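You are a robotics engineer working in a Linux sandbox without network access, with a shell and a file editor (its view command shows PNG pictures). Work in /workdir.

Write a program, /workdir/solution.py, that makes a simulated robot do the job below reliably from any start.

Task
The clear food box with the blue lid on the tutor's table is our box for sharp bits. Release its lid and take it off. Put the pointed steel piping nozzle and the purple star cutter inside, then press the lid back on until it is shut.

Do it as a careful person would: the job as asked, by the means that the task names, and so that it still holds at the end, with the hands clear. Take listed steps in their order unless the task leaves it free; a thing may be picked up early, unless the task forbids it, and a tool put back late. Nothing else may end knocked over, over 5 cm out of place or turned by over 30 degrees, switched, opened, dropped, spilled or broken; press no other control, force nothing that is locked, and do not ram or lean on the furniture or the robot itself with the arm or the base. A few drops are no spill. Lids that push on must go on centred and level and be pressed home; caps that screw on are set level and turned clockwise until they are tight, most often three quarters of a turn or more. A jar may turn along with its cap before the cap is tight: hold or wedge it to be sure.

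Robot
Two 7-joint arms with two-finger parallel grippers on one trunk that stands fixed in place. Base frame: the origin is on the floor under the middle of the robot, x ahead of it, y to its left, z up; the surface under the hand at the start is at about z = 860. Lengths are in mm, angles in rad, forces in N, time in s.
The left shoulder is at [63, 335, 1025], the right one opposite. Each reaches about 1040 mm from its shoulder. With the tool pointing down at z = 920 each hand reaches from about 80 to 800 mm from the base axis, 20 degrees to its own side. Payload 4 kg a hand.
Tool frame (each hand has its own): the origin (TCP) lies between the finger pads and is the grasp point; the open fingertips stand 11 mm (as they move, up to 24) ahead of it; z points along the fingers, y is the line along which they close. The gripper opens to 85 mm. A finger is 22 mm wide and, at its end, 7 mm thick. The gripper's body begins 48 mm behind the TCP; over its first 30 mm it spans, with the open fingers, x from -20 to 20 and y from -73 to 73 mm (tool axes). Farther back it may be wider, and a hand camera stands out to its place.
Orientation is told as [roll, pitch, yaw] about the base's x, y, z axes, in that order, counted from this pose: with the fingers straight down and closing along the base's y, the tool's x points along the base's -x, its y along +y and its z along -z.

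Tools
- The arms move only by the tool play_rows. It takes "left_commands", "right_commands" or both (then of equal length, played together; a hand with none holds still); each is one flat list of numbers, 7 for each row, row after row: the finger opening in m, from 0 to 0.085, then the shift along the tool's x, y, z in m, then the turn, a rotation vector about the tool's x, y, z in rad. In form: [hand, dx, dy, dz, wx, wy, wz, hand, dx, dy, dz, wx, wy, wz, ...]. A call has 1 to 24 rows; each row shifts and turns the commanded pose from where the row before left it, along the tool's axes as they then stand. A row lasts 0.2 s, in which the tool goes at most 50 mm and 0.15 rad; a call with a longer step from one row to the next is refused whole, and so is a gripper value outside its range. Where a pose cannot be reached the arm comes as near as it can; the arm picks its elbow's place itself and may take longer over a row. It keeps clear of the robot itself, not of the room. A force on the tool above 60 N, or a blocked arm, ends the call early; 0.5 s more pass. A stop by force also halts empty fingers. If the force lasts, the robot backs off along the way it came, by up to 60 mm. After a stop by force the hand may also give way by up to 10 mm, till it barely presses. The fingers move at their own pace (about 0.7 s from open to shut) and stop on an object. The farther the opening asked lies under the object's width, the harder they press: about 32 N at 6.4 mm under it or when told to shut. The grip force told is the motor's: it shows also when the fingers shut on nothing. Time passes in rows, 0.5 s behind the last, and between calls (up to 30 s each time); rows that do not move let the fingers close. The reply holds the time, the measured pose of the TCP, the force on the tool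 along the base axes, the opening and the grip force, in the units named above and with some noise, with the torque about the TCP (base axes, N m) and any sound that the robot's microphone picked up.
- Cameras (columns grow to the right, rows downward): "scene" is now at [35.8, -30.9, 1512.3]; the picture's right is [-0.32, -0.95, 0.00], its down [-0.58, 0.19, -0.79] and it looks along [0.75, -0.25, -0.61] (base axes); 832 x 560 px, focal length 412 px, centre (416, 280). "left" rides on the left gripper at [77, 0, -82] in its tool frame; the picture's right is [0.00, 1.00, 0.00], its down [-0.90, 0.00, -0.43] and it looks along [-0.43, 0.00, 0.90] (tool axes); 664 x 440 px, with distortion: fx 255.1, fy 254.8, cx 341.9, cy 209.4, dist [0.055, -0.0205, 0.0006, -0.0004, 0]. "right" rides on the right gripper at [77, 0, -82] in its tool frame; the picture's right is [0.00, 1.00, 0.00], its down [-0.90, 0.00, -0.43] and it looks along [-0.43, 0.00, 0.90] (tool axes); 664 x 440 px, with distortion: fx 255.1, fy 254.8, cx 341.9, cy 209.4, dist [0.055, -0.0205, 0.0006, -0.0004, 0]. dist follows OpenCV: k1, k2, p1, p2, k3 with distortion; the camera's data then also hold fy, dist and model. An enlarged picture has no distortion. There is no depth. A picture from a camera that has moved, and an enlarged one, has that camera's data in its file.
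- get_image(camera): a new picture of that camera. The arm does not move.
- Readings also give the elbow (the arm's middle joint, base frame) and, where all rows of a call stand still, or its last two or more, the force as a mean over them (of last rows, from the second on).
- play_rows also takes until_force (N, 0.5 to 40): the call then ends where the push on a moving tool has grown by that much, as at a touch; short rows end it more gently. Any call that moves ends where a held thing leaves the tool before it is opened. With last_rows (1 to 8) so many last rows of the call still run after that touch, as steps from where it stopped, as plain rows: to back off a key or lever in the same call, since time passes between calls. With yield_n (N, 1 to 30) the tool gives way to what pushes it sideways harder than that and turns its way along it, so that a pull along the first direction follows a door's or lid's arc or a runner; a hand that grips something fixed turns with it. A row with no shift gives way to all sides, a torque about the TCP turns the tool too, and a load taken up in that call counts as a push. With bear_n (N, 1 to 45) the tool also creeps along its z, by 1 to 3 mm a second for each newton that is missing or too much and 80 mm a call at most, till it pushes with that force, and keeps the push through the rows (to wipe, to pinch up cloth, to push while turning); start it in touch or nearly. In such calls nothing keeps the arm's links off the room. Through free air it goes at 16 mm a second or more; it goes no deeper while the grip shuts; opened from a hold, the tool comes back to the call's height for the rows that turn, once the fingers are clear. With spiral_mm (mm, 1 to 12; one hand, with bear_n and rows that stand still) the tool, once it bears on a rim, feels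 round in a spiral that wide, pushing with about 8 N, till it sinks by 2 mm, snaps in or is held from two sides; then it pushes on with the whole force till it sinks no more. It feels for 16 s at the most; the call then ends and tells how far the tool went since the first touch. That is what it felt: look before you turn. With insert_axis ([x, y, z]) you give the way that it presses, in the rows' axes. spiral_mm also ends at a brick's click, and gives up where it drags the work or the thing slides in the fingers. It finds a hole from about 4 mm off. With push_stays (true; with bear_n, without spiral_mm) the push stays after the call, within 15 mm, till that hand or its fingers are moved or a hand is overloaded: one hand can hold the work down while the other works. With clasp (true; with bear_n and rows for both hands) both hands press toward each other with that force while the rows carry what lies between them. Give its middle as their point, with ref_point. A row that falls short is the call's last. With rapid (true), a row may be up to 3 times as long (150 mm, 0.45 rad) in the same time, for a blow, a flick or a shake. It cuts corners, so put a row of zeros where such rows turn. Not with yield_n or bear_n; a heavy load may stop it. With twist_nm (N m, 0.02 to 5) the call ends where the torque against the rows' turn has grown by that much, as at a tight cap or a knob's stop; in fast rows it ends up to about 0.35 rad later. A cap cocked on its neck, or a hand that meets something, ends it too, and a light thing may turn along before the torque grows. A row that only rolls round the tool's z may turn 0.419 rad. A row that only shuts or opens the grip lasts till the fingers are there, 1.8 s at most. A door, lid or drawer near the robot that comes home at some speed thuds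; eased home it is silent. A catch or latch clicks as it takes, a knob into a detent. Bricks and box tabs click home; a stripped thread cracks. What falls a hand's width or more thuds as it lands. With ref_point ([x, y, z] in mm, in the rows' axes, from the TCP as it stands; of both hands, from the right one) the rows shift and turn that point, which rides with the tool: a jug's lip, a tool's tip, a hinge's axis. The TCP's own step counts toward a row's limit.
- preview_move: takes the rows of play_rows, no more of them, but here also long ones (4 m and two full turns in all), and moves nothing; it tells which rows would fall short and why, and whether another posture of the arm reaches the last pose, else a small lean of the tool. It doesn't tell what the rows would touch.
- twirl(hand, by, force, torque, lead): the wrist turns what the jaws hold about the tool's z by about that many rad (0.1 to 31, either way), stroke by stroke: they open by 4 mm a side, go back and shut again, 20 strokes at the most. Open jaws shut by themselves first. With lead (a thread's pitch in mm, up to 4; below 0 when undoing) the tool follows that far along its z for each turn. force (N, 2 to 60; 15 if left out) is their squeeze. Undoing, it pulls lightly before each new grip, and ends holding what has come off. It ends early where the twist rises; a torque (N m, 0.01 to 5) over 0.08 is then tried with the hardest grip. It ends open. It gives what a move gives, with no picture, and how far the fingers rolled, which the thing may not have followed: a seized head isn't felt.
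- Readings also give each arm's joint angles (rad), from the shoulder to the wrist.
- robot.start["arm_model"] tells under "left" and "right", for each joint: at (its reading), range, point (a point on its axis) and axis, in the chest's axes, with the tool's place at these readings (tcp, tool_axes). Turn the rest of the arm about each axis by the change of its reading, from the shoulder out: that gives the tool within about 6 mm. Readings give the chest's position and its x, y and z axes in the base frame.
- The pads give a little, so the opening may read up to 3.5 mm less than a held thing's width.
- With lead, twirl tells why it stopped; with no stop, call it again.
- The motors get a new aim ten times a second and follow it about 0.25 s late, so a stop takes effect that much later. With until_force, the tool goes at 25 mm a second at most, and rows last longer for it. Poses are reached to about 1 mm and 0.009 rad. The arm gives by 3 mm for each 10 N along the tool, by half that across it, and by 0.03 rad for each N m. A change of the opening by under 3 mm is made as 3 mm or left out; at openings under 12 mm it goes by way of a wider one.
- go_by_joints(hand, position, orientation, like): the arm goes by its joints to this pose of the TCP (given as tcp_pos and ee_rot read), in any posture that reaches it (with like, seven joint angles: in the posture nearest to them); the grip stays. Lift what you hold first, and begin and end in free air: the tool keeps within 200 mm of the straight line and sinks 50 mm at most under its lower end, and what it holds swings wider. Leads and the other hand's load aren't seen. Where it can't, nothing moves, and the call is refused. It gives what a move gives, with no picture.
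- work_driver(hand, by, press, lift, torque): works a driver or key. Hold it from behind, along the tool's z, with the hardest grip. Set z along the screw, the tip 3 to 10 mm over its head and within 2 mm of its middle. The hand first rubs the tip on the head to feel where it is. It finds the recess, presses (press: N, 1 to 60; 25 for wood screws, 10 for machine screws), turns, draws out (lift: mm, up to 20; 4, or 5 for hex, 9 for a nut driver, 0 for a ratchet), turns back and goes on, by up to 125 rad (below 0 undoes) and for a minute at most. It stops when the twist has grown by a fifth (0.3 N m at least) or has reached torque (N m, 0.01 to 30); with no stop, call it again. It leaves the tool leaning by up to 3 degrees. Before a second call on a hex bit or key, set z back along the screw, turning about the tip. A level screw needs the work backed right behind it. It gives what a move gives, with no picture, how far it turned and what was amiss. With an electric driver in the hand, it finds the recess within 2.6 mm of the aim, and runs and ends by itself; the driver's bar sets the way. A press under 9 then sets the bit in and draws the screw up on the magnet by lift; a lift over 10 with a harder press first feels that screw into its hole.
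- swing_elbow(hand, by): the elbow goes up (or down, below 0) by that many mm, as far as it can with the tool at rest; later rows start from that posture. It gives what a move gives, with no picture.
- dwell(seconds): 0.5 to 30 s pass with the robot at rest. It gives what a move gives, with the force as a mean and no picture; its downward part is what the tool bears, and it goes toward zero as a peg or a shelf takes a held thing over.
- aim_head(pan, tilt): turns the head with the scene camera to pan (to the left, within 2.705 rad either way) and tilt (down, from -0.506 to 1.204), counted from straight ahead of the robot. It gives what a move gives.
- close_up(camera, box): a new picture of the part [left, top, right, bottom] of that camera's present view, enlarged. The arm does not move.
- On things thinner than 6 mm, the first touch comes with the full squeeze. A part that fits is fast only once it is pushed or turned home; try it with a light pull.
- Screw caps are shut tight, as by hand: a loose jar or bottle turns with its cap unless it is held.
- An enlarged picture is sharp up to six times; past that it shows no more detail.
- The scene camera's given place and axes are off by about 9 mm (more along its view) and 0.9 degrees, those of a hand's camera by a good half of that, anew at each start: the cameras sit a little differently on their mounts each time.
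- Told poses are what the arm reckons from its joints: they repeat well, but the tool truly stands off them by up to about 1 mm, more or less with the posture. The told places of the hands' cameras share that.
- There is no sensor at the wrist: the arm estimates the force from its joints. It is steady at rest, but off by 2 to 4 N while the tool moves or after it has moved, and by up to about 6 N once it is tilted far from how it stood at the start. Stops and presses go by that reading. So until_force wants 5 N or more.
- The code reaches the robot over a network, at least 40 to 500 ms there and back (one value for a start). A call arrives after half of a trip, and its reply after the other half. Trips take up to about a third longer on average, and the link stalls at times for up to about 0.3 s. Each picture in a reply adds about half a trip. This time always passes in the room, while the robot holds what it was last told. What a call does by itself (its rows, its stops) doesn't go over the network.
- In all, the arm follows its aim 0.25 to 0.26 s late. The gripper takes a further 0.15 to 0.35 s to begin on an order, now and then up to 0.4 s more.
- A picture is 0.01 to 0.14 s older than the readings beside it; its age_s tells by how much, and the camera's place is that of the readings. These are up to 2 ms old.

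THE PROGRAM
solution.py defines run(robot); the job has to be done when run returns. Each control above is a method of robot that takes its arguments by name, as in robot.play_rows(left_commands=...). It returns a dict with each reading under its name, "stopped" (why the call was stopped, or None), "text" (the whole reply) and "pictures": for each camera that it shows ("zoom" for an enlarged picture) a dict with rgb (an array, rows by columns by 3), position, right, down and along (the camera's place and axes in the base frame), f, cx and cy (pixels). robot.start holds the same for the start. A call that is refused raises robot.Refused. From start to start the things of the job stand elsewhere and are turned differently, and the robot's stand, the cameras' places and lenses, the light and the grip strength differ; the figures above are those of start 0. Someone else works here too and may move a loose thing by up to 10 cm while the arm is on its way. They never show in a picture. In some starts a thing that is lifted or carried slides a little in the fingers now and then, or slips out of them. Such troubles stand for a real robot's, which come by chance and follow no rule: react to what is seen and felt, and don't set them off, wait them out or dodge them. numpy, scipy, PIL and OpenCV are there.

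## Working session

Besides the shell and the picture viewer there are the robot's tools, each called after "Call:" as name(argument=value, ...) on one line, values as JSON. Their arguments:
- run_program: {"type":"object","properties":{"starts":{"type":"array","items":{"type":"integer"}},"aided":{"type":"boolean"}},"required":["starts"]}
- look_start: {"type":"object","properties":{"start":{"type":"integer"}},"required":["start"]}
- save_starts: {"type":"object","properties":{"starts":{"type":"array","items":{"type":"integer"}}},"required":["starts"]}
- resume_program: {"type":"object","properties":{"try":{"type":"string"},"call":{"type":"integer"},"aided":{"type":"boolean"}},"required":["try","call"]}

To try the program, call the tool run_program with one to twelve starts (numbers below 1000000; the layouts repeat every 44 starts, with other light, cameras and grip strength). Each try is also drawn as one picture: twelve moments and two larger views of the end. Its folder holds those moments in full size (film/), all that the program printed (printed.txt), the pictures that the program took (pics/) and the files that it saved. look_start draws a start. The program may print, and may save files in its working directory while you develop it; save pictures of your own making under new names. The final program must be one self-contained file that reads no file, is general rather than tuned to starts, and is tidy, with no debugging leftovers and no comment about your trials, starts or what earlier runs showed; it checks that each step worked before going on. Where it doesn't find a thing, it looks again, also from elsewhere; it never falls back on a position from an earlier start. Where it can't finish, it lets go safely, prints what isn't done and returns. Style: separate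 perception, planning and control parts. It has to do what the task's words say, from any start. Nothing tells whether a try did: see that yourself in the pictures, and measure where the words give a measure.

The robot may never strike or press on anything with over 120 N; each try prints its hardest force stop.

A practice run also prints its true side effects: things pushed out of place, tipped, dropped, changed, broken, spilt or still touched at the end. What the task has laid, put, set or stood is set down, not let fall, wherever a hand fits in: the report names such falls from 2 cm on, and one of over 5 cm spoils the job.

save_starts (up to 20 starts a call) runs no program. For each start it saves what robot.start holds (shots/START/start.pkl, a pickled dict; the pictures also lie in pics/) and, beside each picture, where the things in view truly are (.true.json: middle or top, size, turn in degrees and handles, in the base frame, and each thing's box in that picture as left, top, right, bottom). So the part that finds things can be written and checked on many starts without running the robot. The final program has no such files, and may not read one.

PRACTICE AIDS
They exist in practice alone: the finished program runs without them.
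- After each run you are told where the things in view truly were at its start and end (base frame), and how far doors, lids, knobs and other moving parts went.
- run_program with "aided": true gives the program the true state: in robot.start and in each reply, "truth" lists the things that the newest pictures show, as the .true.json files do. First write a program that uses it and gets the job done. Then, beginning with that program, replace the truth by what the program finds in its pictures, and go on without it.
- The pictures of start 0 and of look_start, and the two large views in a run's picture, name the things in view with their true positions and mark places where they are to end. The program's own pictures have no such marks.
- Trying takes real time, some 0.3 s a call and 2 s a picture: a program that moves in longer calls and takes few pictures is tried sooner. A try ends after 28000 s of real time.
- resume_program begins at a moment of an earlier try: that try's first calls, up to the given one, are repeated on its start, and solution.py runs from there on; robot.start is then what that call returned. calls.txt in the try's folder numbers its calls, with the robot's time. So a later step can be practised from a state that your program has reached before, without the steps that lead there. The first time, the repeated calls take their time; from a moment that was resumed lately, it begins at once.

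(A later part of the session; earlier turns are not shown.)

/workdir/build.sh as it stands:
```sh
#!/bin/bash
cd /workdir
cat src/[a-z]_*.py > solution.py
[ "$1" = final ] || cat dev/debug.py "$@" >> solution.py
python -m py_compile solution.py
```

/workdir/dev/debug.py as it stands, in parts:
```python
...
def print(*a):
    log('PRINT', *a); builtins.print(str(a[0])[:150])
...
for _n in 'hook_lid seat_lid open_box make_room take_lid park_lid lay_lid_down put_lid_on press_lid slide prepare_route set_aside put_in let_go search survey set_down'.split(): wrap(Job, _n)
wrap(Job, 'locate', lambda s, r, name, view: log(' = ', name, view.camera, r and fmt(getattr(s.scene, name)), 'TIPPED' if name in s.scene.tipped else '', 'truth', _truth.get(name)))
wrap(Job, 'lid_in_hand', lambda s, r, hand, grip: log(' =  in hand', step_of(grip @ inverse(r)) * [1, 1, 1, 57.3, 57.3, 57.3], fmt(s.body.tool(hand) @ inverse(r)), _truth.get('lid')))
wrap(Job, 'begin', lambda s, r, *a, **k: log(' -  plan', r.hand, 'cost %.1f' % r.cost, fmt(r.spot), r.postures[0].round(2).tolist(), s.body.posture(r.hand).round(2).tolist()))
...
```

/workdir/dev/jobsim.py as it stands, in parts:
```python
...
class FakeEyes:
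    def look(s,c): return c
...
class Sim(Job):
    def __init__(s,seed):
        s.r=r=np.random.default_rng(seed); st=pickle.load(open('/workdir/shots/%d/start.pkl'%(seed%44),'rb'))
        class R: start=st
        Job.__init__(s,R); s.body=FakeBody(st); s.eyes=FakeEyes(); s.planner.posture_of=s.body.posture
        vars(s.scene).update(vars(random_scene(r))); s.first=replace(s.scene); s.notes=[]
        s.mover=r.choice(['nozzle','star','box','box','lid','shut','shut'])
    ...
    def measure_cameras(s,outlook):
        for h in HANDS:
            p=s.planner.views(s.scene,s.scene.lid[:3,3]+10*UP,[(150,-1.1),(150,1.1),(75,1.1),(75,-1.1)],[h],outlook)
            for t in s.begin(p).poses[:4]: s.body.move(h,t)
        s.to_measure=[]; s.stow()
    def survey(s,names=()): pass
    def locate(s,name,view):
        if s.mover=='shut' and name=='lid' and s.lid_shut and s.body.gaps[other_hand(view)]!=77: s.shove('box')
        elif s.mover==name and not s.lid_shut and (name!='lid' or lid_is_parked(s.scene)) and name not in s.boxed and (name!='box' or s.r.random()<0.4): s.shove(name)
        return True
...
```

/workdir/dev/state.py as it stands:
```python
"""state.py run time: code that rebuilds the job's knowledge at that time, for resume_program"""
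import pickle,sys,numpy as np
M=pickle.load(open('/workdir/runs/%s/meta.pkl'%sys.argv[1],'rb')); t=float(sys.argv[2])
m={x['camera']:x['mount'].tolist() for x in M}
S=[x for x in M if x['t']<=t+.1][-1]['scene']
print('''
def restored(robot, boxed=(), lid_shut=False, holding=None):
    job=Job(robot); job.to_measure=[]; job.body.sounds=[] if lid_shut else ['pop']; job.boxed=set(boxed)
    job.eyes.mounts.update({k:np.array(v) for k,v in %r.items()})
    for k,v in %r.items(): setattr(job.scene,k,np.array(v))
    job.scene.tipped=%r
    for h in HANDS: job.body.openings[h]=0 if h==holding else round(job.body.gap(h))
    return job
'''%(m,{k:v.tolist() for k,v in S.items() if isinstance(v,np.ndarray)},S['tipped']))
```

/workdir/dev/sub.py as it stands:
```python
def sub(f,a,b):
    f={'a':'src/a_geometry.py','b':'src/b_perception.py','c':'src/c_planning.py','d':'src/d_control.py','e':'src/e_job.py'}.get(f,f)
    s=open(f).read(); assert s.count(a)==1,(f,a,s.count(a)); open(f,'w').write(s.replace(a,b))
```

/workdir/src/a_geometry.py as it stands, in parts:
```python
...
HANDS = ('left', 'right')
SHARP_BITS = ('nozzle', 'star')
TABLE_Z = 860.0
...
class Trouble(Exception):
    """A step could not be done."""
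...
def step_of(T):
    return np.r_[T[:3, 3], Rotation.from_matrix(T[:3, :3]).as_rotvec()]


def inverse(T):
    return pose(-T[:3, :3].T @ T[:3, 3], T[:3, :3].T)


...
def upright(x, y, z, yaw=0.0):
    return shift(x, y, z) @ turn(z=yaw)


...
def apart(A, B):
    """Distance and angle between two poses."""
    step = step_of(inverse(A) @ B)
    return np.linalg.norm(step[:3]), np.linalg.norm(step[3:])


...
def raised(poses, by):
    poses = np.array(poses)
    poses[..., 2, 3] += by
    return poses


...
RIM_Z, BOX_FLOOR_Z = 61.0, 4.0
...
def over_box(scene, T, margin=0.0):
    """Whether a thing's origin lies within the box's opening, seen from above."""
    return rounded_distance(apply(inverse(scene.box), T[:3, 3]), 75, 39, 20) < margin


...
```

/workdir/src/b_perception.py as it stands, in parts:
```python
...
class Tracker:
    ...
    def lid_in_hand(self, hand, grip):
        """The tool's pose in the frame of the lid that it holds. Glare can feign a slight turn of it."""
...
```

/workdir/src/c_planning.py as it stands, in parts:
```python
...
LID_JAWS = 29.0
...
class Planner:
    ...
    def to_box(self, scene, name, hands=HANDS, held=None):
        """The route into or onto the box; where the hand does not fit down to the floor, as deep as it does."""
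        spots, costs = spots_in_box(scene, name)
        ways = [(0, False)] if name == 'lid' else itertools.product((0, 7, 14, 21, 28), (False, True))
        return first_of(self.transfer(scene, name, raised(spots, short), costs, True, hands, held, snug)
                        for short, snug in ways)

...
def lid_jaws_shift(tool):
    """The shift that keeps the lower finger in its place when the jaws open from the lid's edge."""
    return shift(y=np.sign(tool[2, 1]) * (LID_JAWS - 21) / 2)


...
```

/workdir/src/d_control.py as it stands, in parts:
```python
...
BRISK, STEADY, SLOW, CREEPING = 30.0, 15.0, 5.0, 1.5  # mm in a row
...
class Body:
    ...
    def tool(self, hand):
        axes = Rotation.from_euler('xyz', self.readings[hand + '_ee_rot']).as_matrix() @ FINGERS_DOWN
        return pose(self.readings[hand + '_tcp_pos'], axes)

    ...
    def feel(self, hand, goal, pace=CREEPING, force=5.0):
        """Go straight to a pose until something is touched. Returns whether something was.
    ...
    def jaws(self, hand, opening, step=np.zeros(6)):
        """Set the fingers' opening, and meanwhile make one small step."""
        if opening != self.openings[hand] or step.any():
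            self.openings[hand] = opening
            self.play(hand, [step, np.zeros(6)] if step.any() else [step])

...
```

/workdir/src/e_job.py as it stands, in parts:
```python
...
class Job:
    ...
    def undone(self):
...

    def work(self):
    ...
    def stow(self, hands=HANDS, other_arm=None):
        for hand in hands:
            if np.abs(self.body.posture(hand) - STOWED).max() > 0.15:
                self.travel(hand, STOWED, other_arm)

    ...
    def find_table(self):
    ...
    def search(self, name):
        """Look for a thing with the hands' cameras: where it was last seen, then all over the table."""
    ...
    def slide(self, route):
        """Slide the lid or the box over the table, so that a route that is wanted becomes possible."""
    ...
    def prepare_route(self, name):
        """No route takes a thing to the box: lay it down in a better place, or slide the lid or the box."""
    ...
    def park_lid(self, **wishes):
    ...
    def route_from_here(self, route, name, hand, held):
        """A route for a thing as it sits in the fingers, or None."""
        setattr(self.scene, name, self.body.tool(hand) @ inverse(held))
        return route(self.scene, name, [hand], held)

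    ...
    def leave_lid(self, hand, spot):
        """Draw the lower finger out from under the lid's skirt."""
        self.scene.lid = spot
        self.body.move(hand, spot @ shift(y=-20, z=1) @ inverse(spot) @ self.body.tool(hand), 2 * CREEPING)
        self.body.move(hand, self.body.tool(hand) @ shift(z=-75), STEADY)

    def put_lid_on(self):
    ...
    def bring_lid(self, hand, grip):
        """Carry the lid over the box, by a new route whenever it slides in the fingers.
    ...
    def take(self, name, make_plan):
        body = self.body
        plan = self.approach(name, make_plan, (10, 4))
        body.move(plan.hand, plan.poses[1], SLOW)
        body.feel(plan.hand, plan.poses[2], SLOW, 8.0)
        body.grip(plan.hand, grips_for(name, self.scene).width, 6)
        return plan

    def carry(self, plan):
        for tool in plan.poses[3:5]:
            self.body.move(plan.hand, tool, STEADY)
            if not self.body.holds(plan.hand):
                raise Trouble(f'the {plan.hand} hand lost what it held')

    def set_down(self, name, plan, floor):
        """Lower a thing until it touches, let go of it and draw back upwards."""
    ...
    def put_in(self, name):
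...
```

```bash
python /tmp/e.py && ./build.sh final && cat src/e_job.py && sed -n '/^class Tracker/,$p' src/b_perception.py && sed -n '/^class Scene/,$p' src/a_geometry.py
```

```text
# =====================================================================================
# The job
# =====================================================================================

ATTEMPTS = 30
AHEAD = upright(570, 0, TABLE_Z)  # The search for the table starts here.


class Job:
    """Looks at the table, does the step that is due, and repeats that until the box is shut."""

    def __init__(self, robot):
        self.body = Body(robot)
        self.scene = Scene(table=AHEAD)
        self.eyes = Eyes(self.body, self.scene)
        self.tracker = Tracker(self.body, self.eyes, self.scene)
        self.planner = Planner(robot.start, self.body.posture)
        self.begun = []

    def undone(self):
        steps = [f'the {name} is not in the box' for name in SHARP_BITS if name not in self.scene.boxed]
        return steps + ['the lid is not shut'] * (not self.tracker.lid_shut)

    def work(self):
        for attempt in range(ATTEMPTS):
            self.begun = []
            try:
                self.stow()
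                if self.tracker.unmeasured:
                    self.measure_cameras(OUTLOOKS[attempt % len(OUTLOOKS)])
                self.survey()
                if not self.undone():
                    return
                self.next_step()
            except Trouble as trouble:
                print(f'Trouble: {trouble}.')
                self.planner.shunned += self.begun[-1:]
                self.let_go()

    def next_step(self):
        scene = self.scene
        loose = [name for name in SHARP_BITS if name not in self.scene.boxed]
        if self.tracker.lid_shut or loose and lid_is_seated(scene.lid):
            self.open_box()
        elif over_box(scene, scene.lid) and not loose:
            self.press_lid()
        elif not lid_is_parked(scene) or any(lid_covers(scene, name) for name in loose):
            self.park_lid()
        elif loose:
            self.put_in(loose[0])
        else:
            self.put_lid_on()

    # ---------------------------------------------------------------------------------
    # Getting about

    def travel(self, hand, goal, other_arm=None):
        """Bring the empty hand to a posture."""
        stops = self.planner.way(hand, goal, self.body.openings[hand], self.scene, other_arm)
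        if stops is None:
            raise Trouble(f'there is no free way for the {hand} arm')
        for stop in stops:
            now = self.body.posture(hand)
            for posture in np.linspace(now, stop, int(np.abs(stop - now)[:6].max() / 1.2) + 2)[1:]:
                self.body.swing(hand, self.planner.arms[hand].forward(posture[None])[0][0], posture)

    def stow(self, hands=HANDS, other_arm=None):
        for hand in hands:
            if np.abs(self.body.posture(hand) - STOWED).max() > 0.15:
                self.travel(hand, STOWED, other_arm)

    def begin(self, plan, other_arm=None):
        """Go to the first pose of a plan, with the other arm out of the way unless it is at work."""
        if plan is None:
            raise Trouble('no hand has a free route')
        self.begun.append(plan.poses[0])
        if other_arm is None:
            self.stow([other_hand(plan.hand)])
        self.body.jaws(plan.hand, plan.opening)
        self.travel(plan.hand, plan.postures[0], other_arm)
        return plan

    def approach(self, name, make_plan, leeways=(10,), other_arm=None):
        """Go to a thing and look at it. Returns the plan, set right by what the hand's camera sees.

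        Each look, the second from close by, has to agree with the one before within its leeway:
        the thing may be on the move.
        """
        for _ in range(4):
            planned, tipped = getattr(self.scene, name), self.scene.tipped
            plan = self.begin(make_plan(), other_arm)
            poses, self.tracker.icing_rays = plan.poses.copy(), []
            for look, leeway in enumerate(leeways):
                expected = getattr(self.scene, name)
                if look:
                    self.body.move(plan.hand, poses[look], STEADY)
                if not self.tracker.locate(name, self.eyes.look(plan.hand)):
                    raise Trouble(f'the {plan.hand} hand does not see the {name}')
                distance, angle = apart(expected, getattr(self.scene, name))
                if distance > leeway or angle > 0.2 or tipped != self.scene.tipped:
                    self.body.move(plan.hand, plan.poses[0])
                    break
                poses[:4] = getattr(self.scene, name) @ inverse(planned) @ plan.poses[:4]
            else:
                return replace(plan, poses=poses)
        raise Trouble(f'the {name} does not stay in its place')

    def draw_back(self, plan):
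        """Leave a thing the way the hand came to it."""
        for tool, pace in zip(plan.poses[1::-1], (SLOW, STEADY)):
            self.body.move(plan.hand, shift(*plan.slide) @ tool, pace)

    def let_go(self):
        """Set down whatever is held, and draw the hands back from the table."""
        for hand in sorted(HANDS, key=self.body.gap):
            try:
                if self.body.holds(hand):
                    self.body.feel(hand, raised(self.body.tool(hand), -150), SLOW)
                    self.body.jaws(hand, min(self.body.gap(hand) + 8, WIDE_OPEN))
                tool = self.body.tool(hand)
                if tool[2, 3] < TABLE_Z + 110:
                    self.body.move(hand, tool @ shift(z=-65), SLOW)
                    self.body.move(hand, raised(self.body.tool(hand), 30), STEADY)
            except Trouble as trouble:
                print(f'Trouble while letting go: {trouble}.')

    # ---------------------------------------------------------------------------------
    # Looking

    def find_table(self):
        for pan in (0, 0.2, -0.2):
            self.body.call('aim_head', pan=pan, tilt=0.88)
            view = self.eyes.look('scene')
            table = find_table(view, self.scene.table)
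            if table is not None:
                self.scene.table = table
                return
        raise Trouble('the table is not seen')

    def measure_cameras(self, outlook):
        """Find out how each camera sits on its mount, with the shut lid as the mark."""
        self.find_table()
        self.survey(('lid',))
        for hand in HANDS:
            if hand in self.tracker.unmeasured:
                self.tracker.measure_hand_camera(hand, self.sight_lid_all_round(hand, outlook))
        self.stow()
        self.tracker.measure_head_camera(self.eyes.lid(self.eyes.look('scene'), LID_SHUT_Z, ANYHOW))
        self.find_table()

    def sight_lid_all_round(self, hand, outlook):
        """Look at the shut lid from far and near, with the hand rolled either way."""
        stances = [(150, -1.1), (150, 1.1), (75, 1.1), (75, -1.1)]
        plan = self.planner.views(self.scene, self.scene.lid[:3, 3] + 10 * UP, stances, [hand], outlook)
        sightings = []
        for tool in self.begin(plan).poses[:len(stances)]:
            self.body.move(hand, tool)
            sightings.append(self.eyes.lid(self.eyes.look(hand), LID_SHUT_Z, ANYHOW))
        return sightings

    def survey(self, names=('lid', 'box', *SHARP_BITS)):
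        """Look from the head for everything that matters; what is not seen, the hands look for."""
        scene, view = self.scene, self.eyes.look('scene')
        self.tracker.locate_bystanders(view)
        missing = []
        for name in names:
            covered = name == 'box' and (self.tracker.lid_shut or not lid_is_parked(scene))
            if not (covered or name in self.scene.boxed or self.tracker.locate(name, view)):
                missing.append(name)
        for name in missing:
            if not lid_covers(scene, name):
                self.search(name)

    def search(self, name):
        """Look for a thing with the hands' cameras: where it was last seen, then all over the table."""
        last = getattr(self.scene, name)
        places = apply(self.scene.table, cuboid([200, 40, -120], [0, 280, -280], [0]))
        looks = [(last[:3, 3], outlook) for outlook in OUTLOOKS[:2] if last is not None]
        looks += [(place, outlook) for outlook in OUTLOOKS[:2] for place in places]
        if not any(self.look_for(name, place, 190, HANDS, outlook) for place, outlook in looks):
            raise Trouble(f'the {name} is not to be found')

    def look_for(self, name, place, distance, hands, outlook):
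        """Point a hand's camera at a place. Returns whether it sees the thing."""
        plan = self.planner.views(self.scene, place, [(distance, 0)], hands, outlook)
        return plan is not None and self.tracker.locate(name, self.eyes.look(self.begin(plan).hand))

    # ---------------------------------------------------------------------------------
    # The lid

    def open_box(self):
        """One hand holds the box down while the other lifts the lid's edge until it lets go."""
        body, planner, scene = self.body, self.planner, self.scene
        if planner.opening(scene) is None:
            self.make_room()
            return
        hold = self.approach('lid', lambda: (planner.opening(scene) or [None])[0], (10, 6))
        holder, lifter = hold.hand, other_hand(hold.hand)
        self.hold_box(hold)
        width, holding_arm = body.gap(holder), planner.arm_balls(holder, body.posture(holder))

        pinch = self.approach('lid', lambda: planner.pinch(scene, lifter, holding_arm), other_arm=holding_arm)
        self.pinch_lid(pinch)
        lid = self.pop_lid(lifter, pinch.grip)
        if abs(body.gap(holder) - width) > 3:
            raise Trouble('the box has slipped from the hand that holds it')

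        # The lid would jam on a box that cannot give way while it is unhooked.
        body.jaws(holder, WIDE_OPEN)
        lifted = self.unhook_lid(lifter, lid, pinch.grip)
        body.grip(holder, width, 6)
        if body.feel(lifter, lifted, SLOW, 10.0):
            raise Trouble('the lid has not come off')

        body.jaws(holder, WIDE_OPEN)
        self.draw_back(hold)
        self.stow([holder], planner.arm_balls(lifter, body.posture(lifter)))
        self.lay_lid_down(lifter, pinch.grip)

    def hold_box(self, plan):
        self.body.move(plan.hand, plan.poses[1], STEADY, exactly=True)
        self.body.move(plan.hand, plan.poses[2], SLOW)
        self.body.grip(plan.hand, 76, 6)

    def pinch_lid(self, plan):
        """Pinch the edge of the lid on the box; deeper in if the lower finger misses the skirt."""
        body, hand, inwards = self.body, plan.hand, (plan.poses[2] @ inverse(plan.grip))[:3, 1]
        for deeper in (1, 4):
            beside, pinching = shift(*(deeper * inwards)) @ plan.poses[1:3]
            body.move(hand, beside, STEADY, exactly=True)
            body.move(hand, pinching, SLOW)
            body.jaws(hand, 0)
            if abs(body.gap(hand) - 21) < 4:
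                return
            body.jaws(hand, 40)
        raise Trouble('the fingers miss the edge of the lid')

    def pop_lid(self, hand, grip):
        """Pull the pinched edge up little by little until the lid pops. Returns where it rests."""
        body = self.body
        shut = body.tool(hand) @ inverse(grip)
        for _ in range(6):
            if self.tracker.lid_shut:
                body.move(hand, raised(body.tool(hand), 2.5), CREEPING)
        if self.tracker.lid_shut:
            raise Trouble('the lid has not let go')
        return raised(shut, LID_RESTING_Z - LID_SHUT_Z)

    def unhook_lid(self, hand, lid, grip):
        """Tip the pinched lid and draw it back from the rim. Returns the pose to lift it to."""
        tipped, drawn_back, lifted = unhooking(lid) @ grip
        self.body.move(hand, tipped, SLOW)
        self.body.move(hand, drawn_back, SLOW)
        return lifted

    def make_room(self):
        """Set aside a sharp bit that is in the way of the hands that open the box."""
        for names in (['nozzle'], ['star'], SHARP_BITS):
            plans = self.planner.opening(replace(self.scene, **dict.fromkeys(names)))
            if plans:
                hands = np.vstack([swept(plan.poses[None], hand_balls(WIDE_OPEN))[0][0] for plan in plans])
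                self.set_aside(min(names, key=lambda name: apart(getattr(self.scene, name), self.scene.box)[0]),
                               keep_free=hands)
                return
        self.slide(self.planner.opening)

    def touch_lid(self, plan):
        self.body.jaws(plan.hand, 0)
        self.body.move(plan.hand, plan.poses[1], STEADY)
        if not self.body.feel(plan.hand, raised(plan.poses[2], -12)):
            raise Trouble('the fingertips do not feel the lid')

    def slide(self, route):
        """Slide the lid or the box over the table, so that a route that is wanted becomes possible."""
        body, scene, closed = self.body, self.scene, over_box(self.scene, self.scene.lid)
        name = 'lid' if not closed and self.planner.slide(scene, 'lid', route) else 'box'
        plan = self.approach('lid' if closed else name, lambda: self.planner.slide(scene, name, route))
        if name == 'lid':
            self.touch_lid(plan)
            body.drag(plan.hand, plan.slide)
        else:
            self.hold_box(plan)
            body.move(plan.hand, raised(shift(*plan.slide) @ plan.poses[2], 1), SLOW)
            body.jaws(plan.hand, WIDE_OPEN)
        scene.slide(name, plan.slide)
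        self.draw_back(plan)

    def prepare_route(self, name):
        """No route takes a thing to the box: lay it down in a better place, or slide the lid or the box."""
        planner = self.planner
        if not planner.halfway(self.scene, name):
            self.slide(lambda scene: planner.to_box(scene, name) or planner.halfway(scene, name))
        elif name == 'lid':
            self.park_lid(near=self.scene.box)
        else:
            self.set_aside(name, near=self.scene.box)

    def take_lid(self, make_plan):
        """Slide one finger under the loose lid's skirt, pinch the edge and lift it."""
        body, parked = self.body, lid_is_parked(self.scene)
        plan = self.approach('lid', make_plan, (10,) if parked else (15, 10))
        hand, under = plan.hand, under_skirt(self.scene.lid, plan.poses[2])
        beside = plan.poses[1] @ inverse(plan.poses[2]) @ under
        body.move(hand, raised(beside, 2), STEADY, exactly=True)
        body.move(hand, raised(beside, -2), CREEPING)
        body.move(hand, under, CREEPING)
        body.grip(hand, 21, 4)
        lifted = raised(body.tool(hand), 12)
        if not lid_is_parked(self.scene):
            lifted = self.unhook_lid(hand, body.tool(hand) @ inverse(plan.grip), plan.grip)
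        body.move(hand, lifted, SLOW)
        return plan

    def park_lid(self, **wishes):
        parking = partial(self.planner.aside, name='lid', **wishes)
        if lid_leans(self.scene):
            self.slide(lid_is_parked)
        elif parking(self.scene) is None:
            self.slide(parking)
< truncated lines 322-342 >
...      if not body.feel(hand, raised(plan.poses[5], 12), SLOW, 8.0):
            body.feel(hand, raised(plan.poses[5], -1))
        body.jaws(hand, LID_JAWS, step_of(lid_jaws_shift(body.tool(hand))))
        self.leave_lid(hand, plan.spot)

    def leave_lid(self, hand, spot):
        """Draw the lower finger out from under the lid's skirt."""
        self.scene.lid = spot
        self.body.move(hand, spot @ shift(y=-20, z=1) @ inverse(spot) @ self.body.tool(hand), 2 * CREEPING)
        self.body.move(hand, self.body.tool(hand) @ shift(z=-75), STEADY)

    def put_lid_on(self):
        scene, closing = self.scene, partial(self.planner.to_box, self.scene, 'lid')
        plan = closing()
        if plan is None:
            self.prepare_route('lid')
            return
        rim = scene.box[:3, 3] + RIM_Z * UP
        if not any(self.look_for('box', rim, 100, [hand], outlook)
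                   for hand in (plan.hand, other_hand(plan.hand)) for outlook in OUTLOOKS):
            raise Trouble('the open box is not seen')
        plan = self.take_lid(lambda: closing([plan.hand]) or closing())
        brought = self.bring_lid(plan.hand, plan.grip)
        if not (brought and self.hook_lid(brought)):
            self.lay_lid_down(plan.hand, plan.grip)
            raise Trouble('the lid has not gone onto the box')

    def bring_lid(self, hand, grip):
        """Carry the lid over the box, by a new route whenever it slides in the fingers.

        Returns the last plan with the grip as it now is, or None if there is no route.
        """
        held = self.tracker.lid_in_hand(hand, grip)
        for _ in range(3):
            plan = self.route_from_here(self.planner.to_box, 'lid', hand, held)
            if plan is None:
                break
            self.carry(plan)
            held = self.tracker.lid_in_hand(hand, held)
            if apart(held, plan.grip)[1] < 0.06:
                return replace(plan, grip=held)
        return None

    def hook_lid(self, plan):
        """Lower the lid's near edge in front of the rim and seat it. Returns whether it went down."""
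        body, hand = self.body, plan.hand
        for aside in (0, 2.5, -2.5):
            seat = plan.spot @ shift(x=aside)
            over, hooked = hooking(seat)[:2] @ plan.grip
            body.move(hand, raised(over, -10), SLOW, exactly=True)
            if not body.feel(hand, hooked) or apart(body.tool(hand), hooked)[0] < 3:
                self.seat_lid(hand, seat, plan.grip)
                return True
            body.move(hand, raised(body.tool(hand), 10), SLOW)
        return False

    def seat_lid(self, hand, seat, held):
        """Push the hooked lid snug, lower its far edge and let go of it."""
        body, stages = self.body, hooking(seat)[1:] @ held
        body.trace(hand, stages[:-1], [CREEPING, 2 * CREEPING, 2 * CREEPING])
        body.feel(hand, stages[-1])
        seat = levelled(body.tool(hand) @ inverse(held), LID_RESTING_Z)
        self.scene.box = levelled(seat, 0)
        body.jaws(hand, LID_JAWS)
        self.leave_lid(hand, seat)

    def press_lid(self):
        """Press the lid's middle with shut fingers until it snaps home."""
        body, scene = self.body, self.scene
        plan = self.approach('lid', lambda: self.planner.press(scene))
        if not lid_is_seated(scene.lid, 0.09):
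            self.park_lid()
            return
        self.touch_lid(plan)
        body.press(plan.hand, 34.0)
        self.draw_back(plan)
        if not self.tracker.lid_shut:
            self.open_box()

    # ---------------------------------------------------------------------------------
    # The sharp bits

    def take(self, name, make_plan):
        body = self.body
        plan = self.approach(name, make_plan, (10, 4))
        body.move(plan.hand, plan.poses[1], SLOW)
        body.feel(plan.hand, plan.poses[2], SLOW, 8.0)
        body.grip(plan.hand, grips_for(name, self.scene).width, 6)
        return plan

    def carry(self, plan):
        for tool in plan.poses[3:5]:
            self.body.move(plan.hand, tool, STEADY)
            if not self.body.holds(plan.hand):
                raise Trouble(f'the {plan.hand} hand lost what it held')

    def set_down(self, name, plan, floor):
        """Lower a thing until it touches, let go of it and draw back upwards."""
        body, hand = self.body, plan.hand
        down = raised(plan.poses[5], TABLE_Z + floor - plan.spot[2, 3])
        body.move(hand, plan.poses[4], SLOW, exactly=True)
        if not body.feel(hand, raised(down, 12), SLOW):
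            body.feel(hand, raised(down, -1.5))
        if body.tool(hand)[2, 3] - down[2, 3] > 30:
            body.move(hand, plan.poses[4], SLOW)
            return False
        body.jaws(hand, body.gap(hand) + 6)
        body.move(hand, plan.poses[6], SLOW)
        setattr(self.scene, name, levelled(plan.spot, floor))
        return True

    def set_aside(self, name, **wishes):
        plan = self.take(name, lambda: self.planner.aside(self.scene, name, **wishes))
        self.carry(plan)
        if not self.set_down(name, plan, 0):
            raise Trouble(f'something is in the way under the {name}')

    def put_in(self, name):
        scene, planner = self.scene, self.planner
        if over_box(scene, getattr(scene, name), 12):
            self.search(name)
            if over_box(scene, getattr(scene, name)):
                scene.boxed |= {name}
                return
        if planner.to_box(scene, name) is None:
            self.prepare_route(name)
            return
        plan = self.take(name, lambda: planner.to_box(scene, name))
        for _ in range(3):
            planned = scene.box
            self.carry(plan)
            if not self.tracker.locate('box', self.eyes.look(plan.hand)):
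                self.tracker.locate('box', self.eyes.look('scene'))
            moved = scene.box @ inverse(planned)
            close = apart(planned, scene.box)[0] < 10
            if close and self.set_down(name, replace(plan, poses=moved @ plan.poses, spot=moved @ plan.spot),
                                       BOX_FLOOR_Z):
                break
            plan = self.route_from_here(planner.to_box, name, plan.hand, plan.grip)
            if plan is None:
                raise Trouble(f'there is no free route for the {name}')
        else:
            raise Trouble(f'the {name} does not go into the box')
        scene.boxed |= {name}
        self.tracker.icing_rays = []
        view = self.eyes.look(plan.hand)
        self.tracker.locate('box', view)
        if not (self.tracker.locate(name, view) and over_box(scene, getattr(scene, name), 5)):
            scene.boxed -= {name}


def run(robot):
    job = Job(robot)
    job.work()
    undone = job.undone()
    print('Not done: ' + ', '.join(undone) + '.' if undone else 'Done: both sharp bits are in the shut box.')
class Tracker:
    """Keeps the scene up to date from what is seen and heard."""

    def __init__(self, body, eyes, scene):
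        self.body, self.eyes, self.scene = body, eyes, scene
        self.unmeasured = [*HANDS, 'scene']
        self.icing_rays = []

    @property
    def lid_shut(self):
        """The lid starts shut; it pops whenever it lets go and snaps whenever it shuts."""
        return [sound for sound in ['snap', *self.body.sounds] if sound in ('pop', 'snap')][-1] == 'snap'

    def measure_hand_camera(self, hand, sightings):
        """Set a hand's camera right, and with it the lid's pose, from several sightings of the shut lid."""
        if None in sightings:
            raise Trouble(f'the {hand} hand does not see the lid')
        guess = levelled(sightings[-1].pose, LID_SHUT_Z)
        mount, lid, misfit = solve_mount(sightings, guess, [30, 30, 0.2], [6, 6, 8] + [0.01] * 3)
        if misfit > 3:
            raise Trouble(f'the views of the {hand} hand do not agree')
        self.eyes.mounts[hand] = mount
        self.scene.lid, self.scene.box = lid, levelled(lid, 0)
        self.unmeasured.remove(hand)

    def measure_head_camera(self, sighting):
        """Set the head's camera right, so that it sees the shut lid where the hands do."""
        if sighting is not None:
            self.eyes.mounts['scene'] = solve_mount([sighting], self.scene.lid, [0.3, 0.3, 0.003],
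                                                    [7, 7, 11] + [0.01] * 3, 15.0)[0]
        self.unmeasured.remove('scene')

    def locate_bystanders(self, view):
        """Note the things that have no part in the job and are to be kept clear of."""
        for name, finder in [('cake', find_cake), ('cookie', find_cookie)]:
            found = finder(view, self.scene.table)
            if found is not None:
                setattr(self.scene, name, found)

    def locate(self, name, view):
        """Look for a thing in a picture and note its pose. Returns whether it was seen."""
        finders = {'lid': self.lid_pose, 'box': self.box_pose, 'star': self.star_pose, 'nozzle': self.nozzle_pose}
        found = finders[name](view)
        if found is None:
            return False
        last = getattr(self.scene, name)
        if last is not None and name != 'nozzle':
            flat_star = name == 'star' and name not in self.scene.tipped
            found = turned_like(found, last, 5 if flat_star else 2)
        if name == 'box':
            for bit in self.scene.boxed:
                setattr(self.scene, bit, found @ inverse(last) @ getattr(self.scene, bit))
        setattr(self.scene, name, found)
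        if name == 'lid' and (self.lid_shut or lid_is_seated(found)):
            self.scene.box = levelled(found, 0)
        return True

    def lid_pose(self, view):
        if self.lid_shut:
            trusted = view.camera in HANDS and not self.unmeasured
            sighting = self.eyes.lid(view, LID_SHUT_Z, ON_A_LEVEL if trusted else ANYHOW)
            return sighting and on_level(sighting, LID_SHUT_Z)
        sighting = self.eyes.lid(view, np.clip(self.scene.lid[2, 3] - TABLE_Z, 20, 50), ANYHOW)
        if sighting and lid_is_parked(replace(self.scene, lid=sighting.pose)):
            return on_level(sighting, LID_PARKED_Z)
        return sighting and sighting.pose

    def box_pose(self, view):
        """The head sees the clear box less well than the hands; it only tells if the box was moved."""
        found = self.eyes.box(view, self.scene.box)
        if found is not None and view.camera == 'scene':
            distance, angle = apart(found, self.scene.box)
            return self.scene.box if distance < 8 and angle < 0.1 else found
        return found

    def ground_along(self, name, ray):
        """How high over the table the ground is on which a sharp bit is seen along a ray."""
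        on_lid = LID_PARKED_Z + LID_DISH_Z
        if lid_is_parked(self.scene) and over_lid(self.scene, pose(at_height(ray, TABLE_Z + on_lid + 10)), -4):
            return on_lid
        return BOX_FLOOR_Z * (name in self.scene.boxed)

    def star_pose(self, view):
        seen = self.eyes.star(view, partial(self.ground_along, 'star'))
        if seen is None:
            return None
        self.note_tipped('star', seen[1])
        return seen[0]

    def note_tipped(self, name, tipped):
        self.scene.tipped = self.scene.tipped | {name} if tipped else self.scene.tipped - {name}

    def nozzle_pose(self, view):
        """Two looks from one hand tell the icing's height, and so whether the nozzle stands or lies."""
        seen = self.eyes.icing(view)
        if seen is None:
            return None
        near, ray = seen
        floor = TABLE_Z + self.ground_along('nozzle', ray)
        self.icing_rays = [*self.icing_rays, ray][-2:] if view.camera in HANDS else []
        if len(self.icing_rays) == 2:
            icing, miss = meeting_point(self.icing_rays)
            if miss < 2.5 and 0 < icing[2] - floor < ICING_Z + 10:
                self.note_tipped('nozzle', icing[2] - floor < (ICING_Z + LYING_ICING_Z) / 2)
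        if 'nozzle' in self.scene.tipped:
            return lying_nozzle(near, at_height(ray, floor + LYING_ICING_Z))
        return upright(*at_height(ray, floor + ICING_Z)[:2], floor)

    def lid_in_hand(self, hand, grip):
        """The tool's pose in the frame of the lid that it holds. Glare can feign a slight turn of it."""
        view, guess = self.eyes.look(hand), self.body.tool(hand) @ inverse(grip)
        sighting = fit_lid(view, guess, ANYHOW)
        if abs(yaw_of(inverse(guess) @ sighting.pose)) < 0.055:
            sighting = fit_lid(view, guess, UNTURNED)
        if sighting.support < 0.3:
            raise Trouble('the lid is not seen in the hand')
        return inverse(sighting.pose) @ self.body.tool(hand)
class Scene:
    """What is known of the table: the poses of the things, None while one is not found.

    tipped names the nozzle if it lies on its side, and the star if it stands on two of its tips.
    boxed names the sharp bits that are in the box.
    """
    table: np.ndarray = None
    box: np.ndarray = None
    lid: np.ndarray = None
    nozzle: np.ndarray = None
    star: np.ndarray = None
    cookie: np.ndarray = None
    cake: np.ndarray = None
    tipped: frozenset = frozenset()
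    boxed: frozenset = frozenset()

    def slide(self, name, way):
        for thing in moving_with(self, name):
            setattr(self, thing, shift(*way) @ getattr(self, thing))


def over_box(scene, T, margin=0.0):
    """Whether a thing's origin lies within the box's opening, seen from above."""
    return rounded_distance(apply(inverse(scene.box), T[:3, 3]), 75, 39, 20) < margin


def lid_is_parked(scene):
    return scene.lid[2, 3] < TABLE_Z + LID_PARKED_Z + 20 and tilt_of(scene.lid) < 0.14


def lid_leans(scene):
    """Whether the lid stands on the table and leans against the box."""
    return tilt_of(scene.lid) > 0.14 and over_box(scene, scene.lid, 60) and not over_box(scene, scene.lid)


def over_lid(scene, T, margin=0.0):
    """Whether a thing's origin lies within the outline of the lid, which is off the box."""
    outside = rounded_distance(apply(inverse(scene.lid), T[:3, 3]), 85, 49, 29)
    return outside < margin and not over_box(scene, scene.lid)


def lid_covers(scene, name):
    """Whether the lid has come to lie on the table where a sharp bit was last seen."""
    bit = getattr(scene, name) if name in SHARP_BITS else None
    return bit is not None and bit[2, 3] < TABLE_Z + LID_PARKED_Z and over_lid(scene, bit, 10)


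def moving_with(scene, name):
    """The things that go along when the lid or the box slides over the table."""
    if name == 'lid':
        return ['lid']
    known = [thing for thing in ('box', 'lid', *SHARP_BITS) if getattr(scene, thing) is not None]
    return [thing for thing in known if over_box(scene, getattr(scene, thing))]


def lid_is_seated(lid, most_tilt=0.06):
    """Whether the lid's skirt is down over the rim all round."""
    return tilt_of(lid) < most_tilt and abs(lid[2, 3] - TABLE_Z - LID_SHUT_Z) < 7
```

```bash
cd /workdir; cat > /tmp/e.py <<'E'
from sub import sub
import re
f='/workdir/src/e_job.py'; s=open(f).read()
s=s.replace('def find_table(self):','def look_for_table(self):').replace('self.find_table()','self.look_for_table()')
open(f,'w').write(s)
sub('e','''            view = self.eyes.look('scene')
            table = find_table(view, self.scene.table)
''','''            table = find_table(self.eyes.look('scene'), self.scene.table)
''')
sub('e','''            except Trouble as trouble:
                print(f'Trouble: {trouble}.')
''','''            except (Trouble, *DEAD_ENDS) as trouble:
                print(f'Trouble: {trouble}.')
''')
sub('e','''AHEAD = upright(570, 0, TABLE_Z)  # The search for the table starts here.
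''','''AHEAD = upright(570, 0, TABLE_Z)  # The search for the table starts here.
DEAD_ENDS = (ValueError, IndexError, cv2.error)  # Raised by a fit or a choice that has nothing to go on.
''')
sub('e','''        scene = self.scene
        loose = [name for name in SHARP_BITS if name not in self.scene.boxed]
''','''        """Do what is due, going by how things now stand."""
        scene = self.scene
        loose = [name for name in SHARP_BITS if name not in scene.boxed]
''')
sub('e',"name in self.scene.boxed or self.tracker","name in scene.boxed or self.tracker")
sub('e','''    def undone(self):
''','''    def undone(self):
        """What is still to do, in words."""
''')
sub('e','''    def stow(self, hands=HANDS, other_arm=None):
''','''    def stow(self, hands=HANDS, other_arm=None):
        """Take the arms out to the sides, clear of the table and of the head's view."""
''')
sub('e','''    def park_lid(self, **wishes):
''','''    def park_lid(self, **wishes):
        """Bring the loose lid to a free place on the table."""
''')
sub('e','''    def put_lid_on(self):
''','''    def put_lid_on(self):
        """Take a close look at the rim, then fetch the lid and set it on."""
''')
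sub('e','''    def take(self, name, make_plan):
''','''    def take(self, name, make_plan):
        """Grip a sharp bit from above. Returns the plan that takes it on."""
''')
sub('e','''    def carry(self, plan):
''','''    def carry(self, plan):
        """Lift what the hand holds and bring it over its spot."""
''')
sub('e','''        """Lower a thing until it touches, let go of it and draw back upwards."""
''','''        """Lower a thing until it touches, let go of it and draw back. Returns False if it touches too soon."""
''')
sub('e','''    def put_in(self, name):
        scene, planner = self.scene, self.planner
        if over_box(scene, getattr(scene, name), 12):
            self.search(name)
            if over_box(scene, getattr(scene, name)):
                scene.boxed |= {name}
                return
        if planner.to_box(scene, name) is None:
            self.prepare_route(name)
            return
        plan = self.take(name, lambda: planner.to_box(scene, name))
        for _ in range(3):
            planned = scene.box
            self.carry(plan)
            if not self.tracker.locate('box', self.eyes.look(plan.hand)):
                self.tracker.locate('box', self.eyes.look('scene'))
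            moved = scene.box @ inverse(planned)
            close = apart(planned, scene.box)[0] < 10
            if close and self.set_down(name, replace(plan, poses=moved @ plan.poses, spot=moved @ plan.spot),
                                       BOX_FLOOR_Z):
                break
            plan = self.route_from_here(planner.to_box, name, plan.hand, plan.grip)
            if plan is None:
                raise Trouble(f'there is no free route for the {name}')
        else:
            raise Trouble(f'the {name} does not go into the box')
        scene.boxed |= {name}
        self.tracker.icing_rays = []
        view = self.eyes.look(plan.hand)
        self.tracker.locate('box', view)
        if not (self.tracker.locate(name, view) and over_box(scene, getattr(scene, name), 5)):
            scene.boxed -= {name}
''','''    def put_in(self, name):
        """Put a sharp bit into the box and see that it is there."""
        scene, planner = self.scene, self.planner
        if over_box(scene, getattr(scene, name), 12):
            self.search(name)
            if over_box(scene, getattr(scene, name)):
                scene.boxed |= {name}
                return
        if planner.to_box(scene, name) is None:
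            self.prepare_route(name)
            return
        plan = self.take(name, lambda: planner.to_box(scene, name))
        self.bring_into_box(name, plan)
        self.tracker.check_boxed(name, self.eyes.look(plan.hand))

    def bring_into_box(self, name, plan):
        """Carry a sharp bit over the box and set it down there, by a new route if the box has moved."""
        scene = self.scene
        for _ in range(3):
            planned = scene.box
            self.carry(plan)
            if not self.tracker.locate('box', self.eyes.look(plan.hand)):
                self.tracker.locate('box', self.eyes.look('scene'))
            moved = scene.box @ inverse(planned)
            set_right = replace(plan, poses=moved @ plan.poses, spot=moved @ plan.spot)
            if apart(planned, scene.box)[0] < 10 and self.set_down(name, set_right, BOX_FLOOR_Z):
                return
            plan = self.route_from_here(self.planner.to_box, name, plan.hand, plan.grip)
            if plan is None:
                raise Trouble(f'there is no free route for the {name}')
        raise Trouble(f'the {name} does not go into the box')
''')
sub('b','''    def lid_pose(self, view):
''','''    def check_boxed(self, name, view):
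        """Count a sharp bit as boxed if a hand's look from above shows it on the box's floor."""
        self.scene.boxed |= {name}
        self.icing_rays = []
        self.locate('box', view)
        if not (self.locate(name, view) and over_box(self.scene, getattr(self.scene, name), 5)):
            self.scene.boxed -= {name}

    def lid_pose(self, view):
        """A lid that is shut, or lies on the table, is level at a known height; else it may lie anyhow."""
''')
sub('b','''        finders = {'lid': self.lid_pose, 'box': self.box_pose, 'star': self.star_pose, 'nozzle': self.nozzle_pose}
''','''        finders = dict(lid=self.lid_pose, box=self.box_pose, star=self.star_pose, nozzle=self.nozzle_pose)
''')
sub('a','''    def slide(self, name, way):
''','''    def slide(self, name, way):
        """Shift the lid or the box, with all that goes along."""
''')
E
./py /tmp/e.py
sed -i "s/wrap(Job, 'locate'/wrap(Tracker, 'locate'/; s/wrap(Job, 'lid_in_hand'/wrap(Tracker, 'lid_in_hand'/" dev/debug.py
sed -i "s/job.to_measure=\[\]/job.tracker.unmeasured=[]/; s/job.boxed=set(boxed)/job.scene.boxed=frozenset(boxed)/" dev/state.py
python - <<'E'
f='/workdir/dev/jobsim.py'; s=open(f).read()
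s=s.replace("s.planner.posture_of=s.body.posture","s.planner.posture_of=s.body.posture; s.tracker.body=s.body; s.tracker.locate=s.locate; s.tracker.lid_in_hand=s.lid_in_hand")
s=s.replace("s.boxed","s.scene.boxed").replace("s.to_measure","s.tracker.unmeasured").replace("s.lid_shut","s.tracker.lid_shut")
open(f,'w').write(s)
E
cat dev/chaos.py; ./build.sh final; time ./py dev/jobsim.py 61 20 > /tmp/js2.txt; diff <(head -20 /tmp/js.txt | sed 's/ [0-9]*$//') <(sed 's/ [0-9]*$//' /tmp/js2.txt) && echo same
```

```text
# ---- development only: let a carried thing fall on purpose, to practise the recovery
ATTEMPTS = 14
_carry = Job.carry
_chaos = {}
def carry(self, plan):
    body, hand = self.body, plan.hand
    if not _chaos:
        r = np.random.default_rng(int(abs(body.robot.start['left_tcp_pos'][0]) * 10 + abs(body.robot.start['right_tcp_pos'][1]) * 1000))
        _chaos.update(r=r, what=r.choice(CHAOS), lids=0)
    r, gap = _chaos['r'], body.gap(hand)
    kind = 'star' if gap > 40 else 'nozzle' if gap < 18 else 'lid%d' % _chaos['lids']
    if kind.startswith('lid'): _chaos['lids'] += 1
    if kind != _chaos['what']: return _carry(self, plan)
    _chaos['what'] = None
    body.move(hand, plan.poses[3], STEADY)
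    there = stations(plan.poses[3][None], plan.poses[4][None], 20)[0][r.integers(21)]
    body.move(hand, there, STEADY)
    if not kind.startswith('lid'):
        try: body.move(hand, raised(there, 10) @ turn(y=r.choice([-0.4, 0.4]), x=r.uniform(-.3, .3)), STEADY)
        except Trouble: pass
    print('CHAOS drop', kind); builtins.print(kind)
    if kind.startswith('lid'):
        body.jaws(hand, 32); body.move(hand, body.tool(hand) @ shift(z=-25), BRISK)
    else: body.jaws(hand, gap + 8)
    raise Trouble('dropped')
Job.carry = carry
same
real	2m4.914s
user	3m54.450s
sys	0m7.143s
```

```bash
cd /workdir; python - <<'E'
import glob,re
for f in sorted(glob.glob('runs/0[3-5]*/log.txt')):
    L=open(f).read().split('\n'); 
    if any('CHAOS' in l for l in L): continue
    for i,l in enumerate(L):
        if '>> put_lid_on' in l:
            seg=[]
            for m in L[i+1:]:
                if '>> survey' in m: break
                seg.append(m)
            a=[float(re.search(r'\[(.*?)\]',m).group(1).split()[3]) for m in seg if '=  in hand' in m]
            if a and (max(map(abs,a))>3.4): print(f.split('/')[1],a,[m.split('PRINT')[1] for m in seg if 'PRINT' in m],sorted({float(x) for m in seg for x in re.findall(r'gap ([\d.]+)',m) if 1<float(x)<20}))
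E
```

```text
035_start23 [0.7, -4.4, -0.1] [] []
037_start34 [0.8, -11.9, 0.0] [' Trouble: there is no free route for the lid.'] []
037_start40 [1.4, -4.6, -0.1] [] []
038_start43 [0.7, -5.9, 0.1, -0.1] [] []
039_start93 [1.8, -4.7, 0.5, 0.3] [] []
039_start94 [1.7, -0.0, 4.7, 4.4, 0.8] [] []
051_start120 [-8.7, -8.3] [' Trouble: the left hand lost what it held.'] [14.8, 17.6]
051_start120 [0.4, -5.8, -5.3] [' Trouble: the lid has not gone onto the box.'] []
051_start120 [1.4, -4.7, 0.1] [] []
052_start131 [2.8, -3.7, 0.2] [] []
052_start136 [-11.0, -11.5] [' Trouble: the lid has not gone onto the box.'] [17.3, 17.7, 19.9]
052_start140 [1.0, -5.8, -4.8] [' Trouble: the lid has not gone onto the box.'] []
```

```bash
cd /workdir; cat > /tmp/e.py <<'E'
from sub import sub
sub('e','''        self.carry(plan)
        if not body.feel(hand, raised(plan.poses[5], 12), SLOW, 8.0):
            body.feel(hand, raised(plan.poses[5], -1))
        body.jaws(hand, LID_JAWS, step_of(lid_jaws_shift(body.tool(hand))))
        self.leave_lid(hand, plan.spot)
''','''        self.carry(plan)
        self.release_lid(hand, plan.poses[5], plan.spot)

    def release_lid(self, hand, down, spot):
        """Lower the lid until it touches the table, with the tool at about down, and let go of it."""
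        body = self.body
        if not body.feel(hand, raised(down, 12), SLOW, 8.0):
            body.feel(hand, raised(down, -1))
        body.jaws(hand, LID_JAWS, step_of(lid_jaws_shift(body.tool(hand))))
        self.leave_lid(hand, spot)
''')
sub('e','''        brought = self.bring_lid(plan.hand, plan.grip)
''','''        held = self.tracker.lid_in_hand(plan.hand, plan.grip)
        if apart(held, plan.grip)[1] > 0.12:
            self.release_lid(plan.hand, raised(self.body.tool(plan.hand), -12), scene.lid)
            raise Trouble('the lid has slid in the fingers')
        brought = self.bring_lid(plan.hand, held)
''')
sub('e','''    def bring_lid(self, hand, grip):
''','''    def bring_lid(self, hand, held):
''')
sub('e','''        held = self.tracker.lid_in_hand(hand, grip)
        for _ in range(3):
''','''        for _ in range(3):
''')
E
./py /tmp/e.py; ./py dev/state.py 052_start136 258.4 > /tmp/s.py; cat >> /tmp/s.py <<'E'
ATTEMPTS=8
def _run(robot):
    job=restored(robot,('nozzle','star')); job.work(); print(job.undone())
E
./build.sh /tmp/s.py; grep -n '' runs/052_start136/calls.txt | sed -n 142,150p
```

```text
142:142 254.1 s close_up
143:143 255.3 s close_up
144:144 258.4 s go_by_joints
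145:145 258.6 s get_image
146:146 259.4 s close_up
147:147 259.7 s close_up
148:148 260.5 s close_up
149:149 263.6 s play_rows
150:150 266.6 s go_by_joints
```

Call:
resume_program(try="052_start136", call=143, aided=true)

```text
start 136: the program ran to its end; ended at 404 s after 83 calls; force stops 0; side effects: none; picture: runs/053_start136/film.png
truly, at the start (base frame, mm): food box middle [630.0, -243.0, 890.0], turned 90.0 degrees; used piping nozzle middle [757.0, -215.0, 881.0], turned 13.0 degrees; star cookie cutter middle [537.0, -394.0, 870.0], turned 17.0 degrees; plain cookie middle [410.0, -393.0, 864.0], turned 90.0 degrees; right tutor socket switch middle [272.0, 27.0, 931.0], turned to -7.0 degrees (shut -7.0, open 7.0); left tutor socket switch middle [272.0, -17.0, 931.0], turned to -7.0 degrees (shut -7.0, open 7.0); lid middle [630.0, -243.0, 919.0], turned 90.0 degrees
truly, at the end (base frame, mm): food box middle [639.0, -243.0, 890.0], turned 90.0 degrees; used piping nozzle middle [639.0, -191.0, 885.0], turned 81.0 degrees; star cookie cutter middle [642.0, -257.0, 874.0], turned 35.0 degrees; two-tier marbled cake middle [525.0, 385.0, 991.0], turned 90.0 degrees; plain cookie middle [410.0, -393.0, 864.0], turned 90.0 degrees
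truly, parts that move: right tutor socket switch turns from -7 (shut) to 7 (open) degrees: -7 at the start, -7 to -7 on the way, -7 at the end; left tutor socket switch turns from -7 (shut) to 7 (open) degrees: -7 at the start, -7 to -7 on the way, -7 at the end
Trouble: the lid has slid in the fingers.
[]
```

```bash
cd /workdir; ./lg 053_start136 190 | grep -B12 -A14 'has slid' | cut -c1-170
```

```text
 281.4    #17 play l 1  [560.6, -37.4, 894.2] [-0.967, -0.002, 1.586] F [-0.1, -0.1, -1.3] gap 29.3  
 282.6    #18 play l 3  [560.7, -37.2, 891.7] [-0.967, -0.002, 1.586] F [0.4, -0.3, 0.1] gap 29.3  
 286.1    #19 play l 14  [578.7, -36.8, 891.2] [-0.972, 0.002, 1.585] F [-3.2, -0.9, 3.5] gap 28.9  
 287.4    #20 play l 1  [580.1, -36.1, 889.1] [-0.972, 0.002, 1.594] F [-1.1, -0.3, -1.1] gap 20.7  
 288.6    #21 play l 3  [580.5, -36.4, 902.5] [-0.974, 0.002, 1.594] F [0.1, 0.3, -1.2] gap 19.9  
 288.6  =  in hand [ -0.1  -0.4  -8.7 -10.   -0.3   0. ] (638.5 -35.0 875.1 y-88.6 t9.8) ([639.0, -35.0, 883.0], 91.0, 11, 289)
 289.9    #23 play l 1 {'until_force': 8.0} [580.5, -36.5, 903.2] [-0.982, 0.0, 1.593] F [0.3, 0.0, 1.7] gap 19.6  
 291.6    #24 play l 10 {'until_force': 5.0} [580.2, -36.9, 903.7] [-0.984, -0.002, 1.597] F [0.5, 0.1, 1.0] gap 19.6 STOP stopped in row 5 (left hand): the force on the 
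 293.1    #25 play l 10 {'until_force': 5.0} [579.9, -37.0, 904.2] [-0.986, 0.0, 1.594] F [-0.2, 0.0, 1.4] gap 19.6 STOP stopped in row 4 (left hand): the force on the to
 294.7    #26 play l 2  [582.4, -36.3, 906.6] [-0.972, 0.003, 1.59] F [-1.0, 0.2, -1.4] gap 29.3  
 296.8    #27 play l 7  [562.3, -36.3, 907.7] [-0.972, 0.003, 1.59] F [0.2, 0.2, -0.5] gap 29.3  
 298.7    #28 play l 6  [500.0, -37.4, 950.0] [-0.972, 0.003, 1.59] F [0.6, -1.2, -2.0] gap 29.3  
 298.7 PRINT Trouble: the lid has slid in the fingers.
 298.7 >> let_go #28
 302.1    #29 play l 14  [447.0, -38.5, 986.0] [-0.972, 0.003, 1.59] F [0.9, -0.1, -2.1] gap 29.3  
 303.4    #30 play l 3  [447.2, -38.0, 1016.1] [-0.972, 0.003, 1.592] F [0.7, 0.2, -0.9] gap 29.3  
 309.4 >> survey #32
 309.4  =  lid scene (633.6 -34.8 870.0 y-88.8 t0.0)  truth ([635.0, -36.0, 878.0], 91.0, 0, 303)
 309.4  =  box scene (630.8 -243.8 860.0 y90.1 t0.0)  truth ([630.0, -243.0, 890.0], 90.0, 0, 309)
 309.4 >> put_lid_on #36
 313.8    #37 play l 1  [358.1, 579.4, 1221.7] [0.0, 0.14, -2.44] F [0.3, 0.2, -0.9] gap 84.7  
 319.6  -  plan left cost 0.5 None [0.79, 0.9, -0.5, 0.83, 0.86, 1.15, -1.01] [0.81, 0.89, -0.44, 0.82, 0.81, 1.14, -1.0]
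 319.6  =  box left (630.8 -243.8 860.0 y90.4 t0.0)  truth ([630.0, -243.0, 890.0], 90.0, 0, 320)
 319.6 >> take_lid #41
 323.1    #42 play l 1  [578.8, -229.9, 1005.6] [0.0, 0.571, 2.878] F [-0.3, 0.4, -0.9] gap 29.3  
 331.5  -  plan left cost 2.3 (630.8 -243.8 913.0 y-89.6 t0.0) [0.78, 0.68, -0.5, 1.94, -1.49, -1.14, -0.83] [0.8, 0.66, -0.46, 1.94, -1.49, -1.11, -0.84]
 331.5  =  lid left (635.4 -35.4 870.0 y-88.0 t0.0)  truth ([635.0, -36.0, 878.0], 91.0, 0, 332)
```

```bash
cd /workdir; ./build.sh final; rm -rf src_bak_053; cp -r src src_bak_053; awk 'length>115{print FILENAME": "FNR": "length}' src/*.py; grep -n 'open(\|truth\|import' solution.py; wc solution.py
```

```text
src/c_planning.py: 305: 116
6:import itertools
7:import re
8:from dataclasses import dataclass, replace
9:from functools import partial
11:import cv2
12:import numpy as np
13:from scipy.optimize import least_squares
14:from scipy.spatial.transform import Rotation
  2131  12094 103024 solution.py
```

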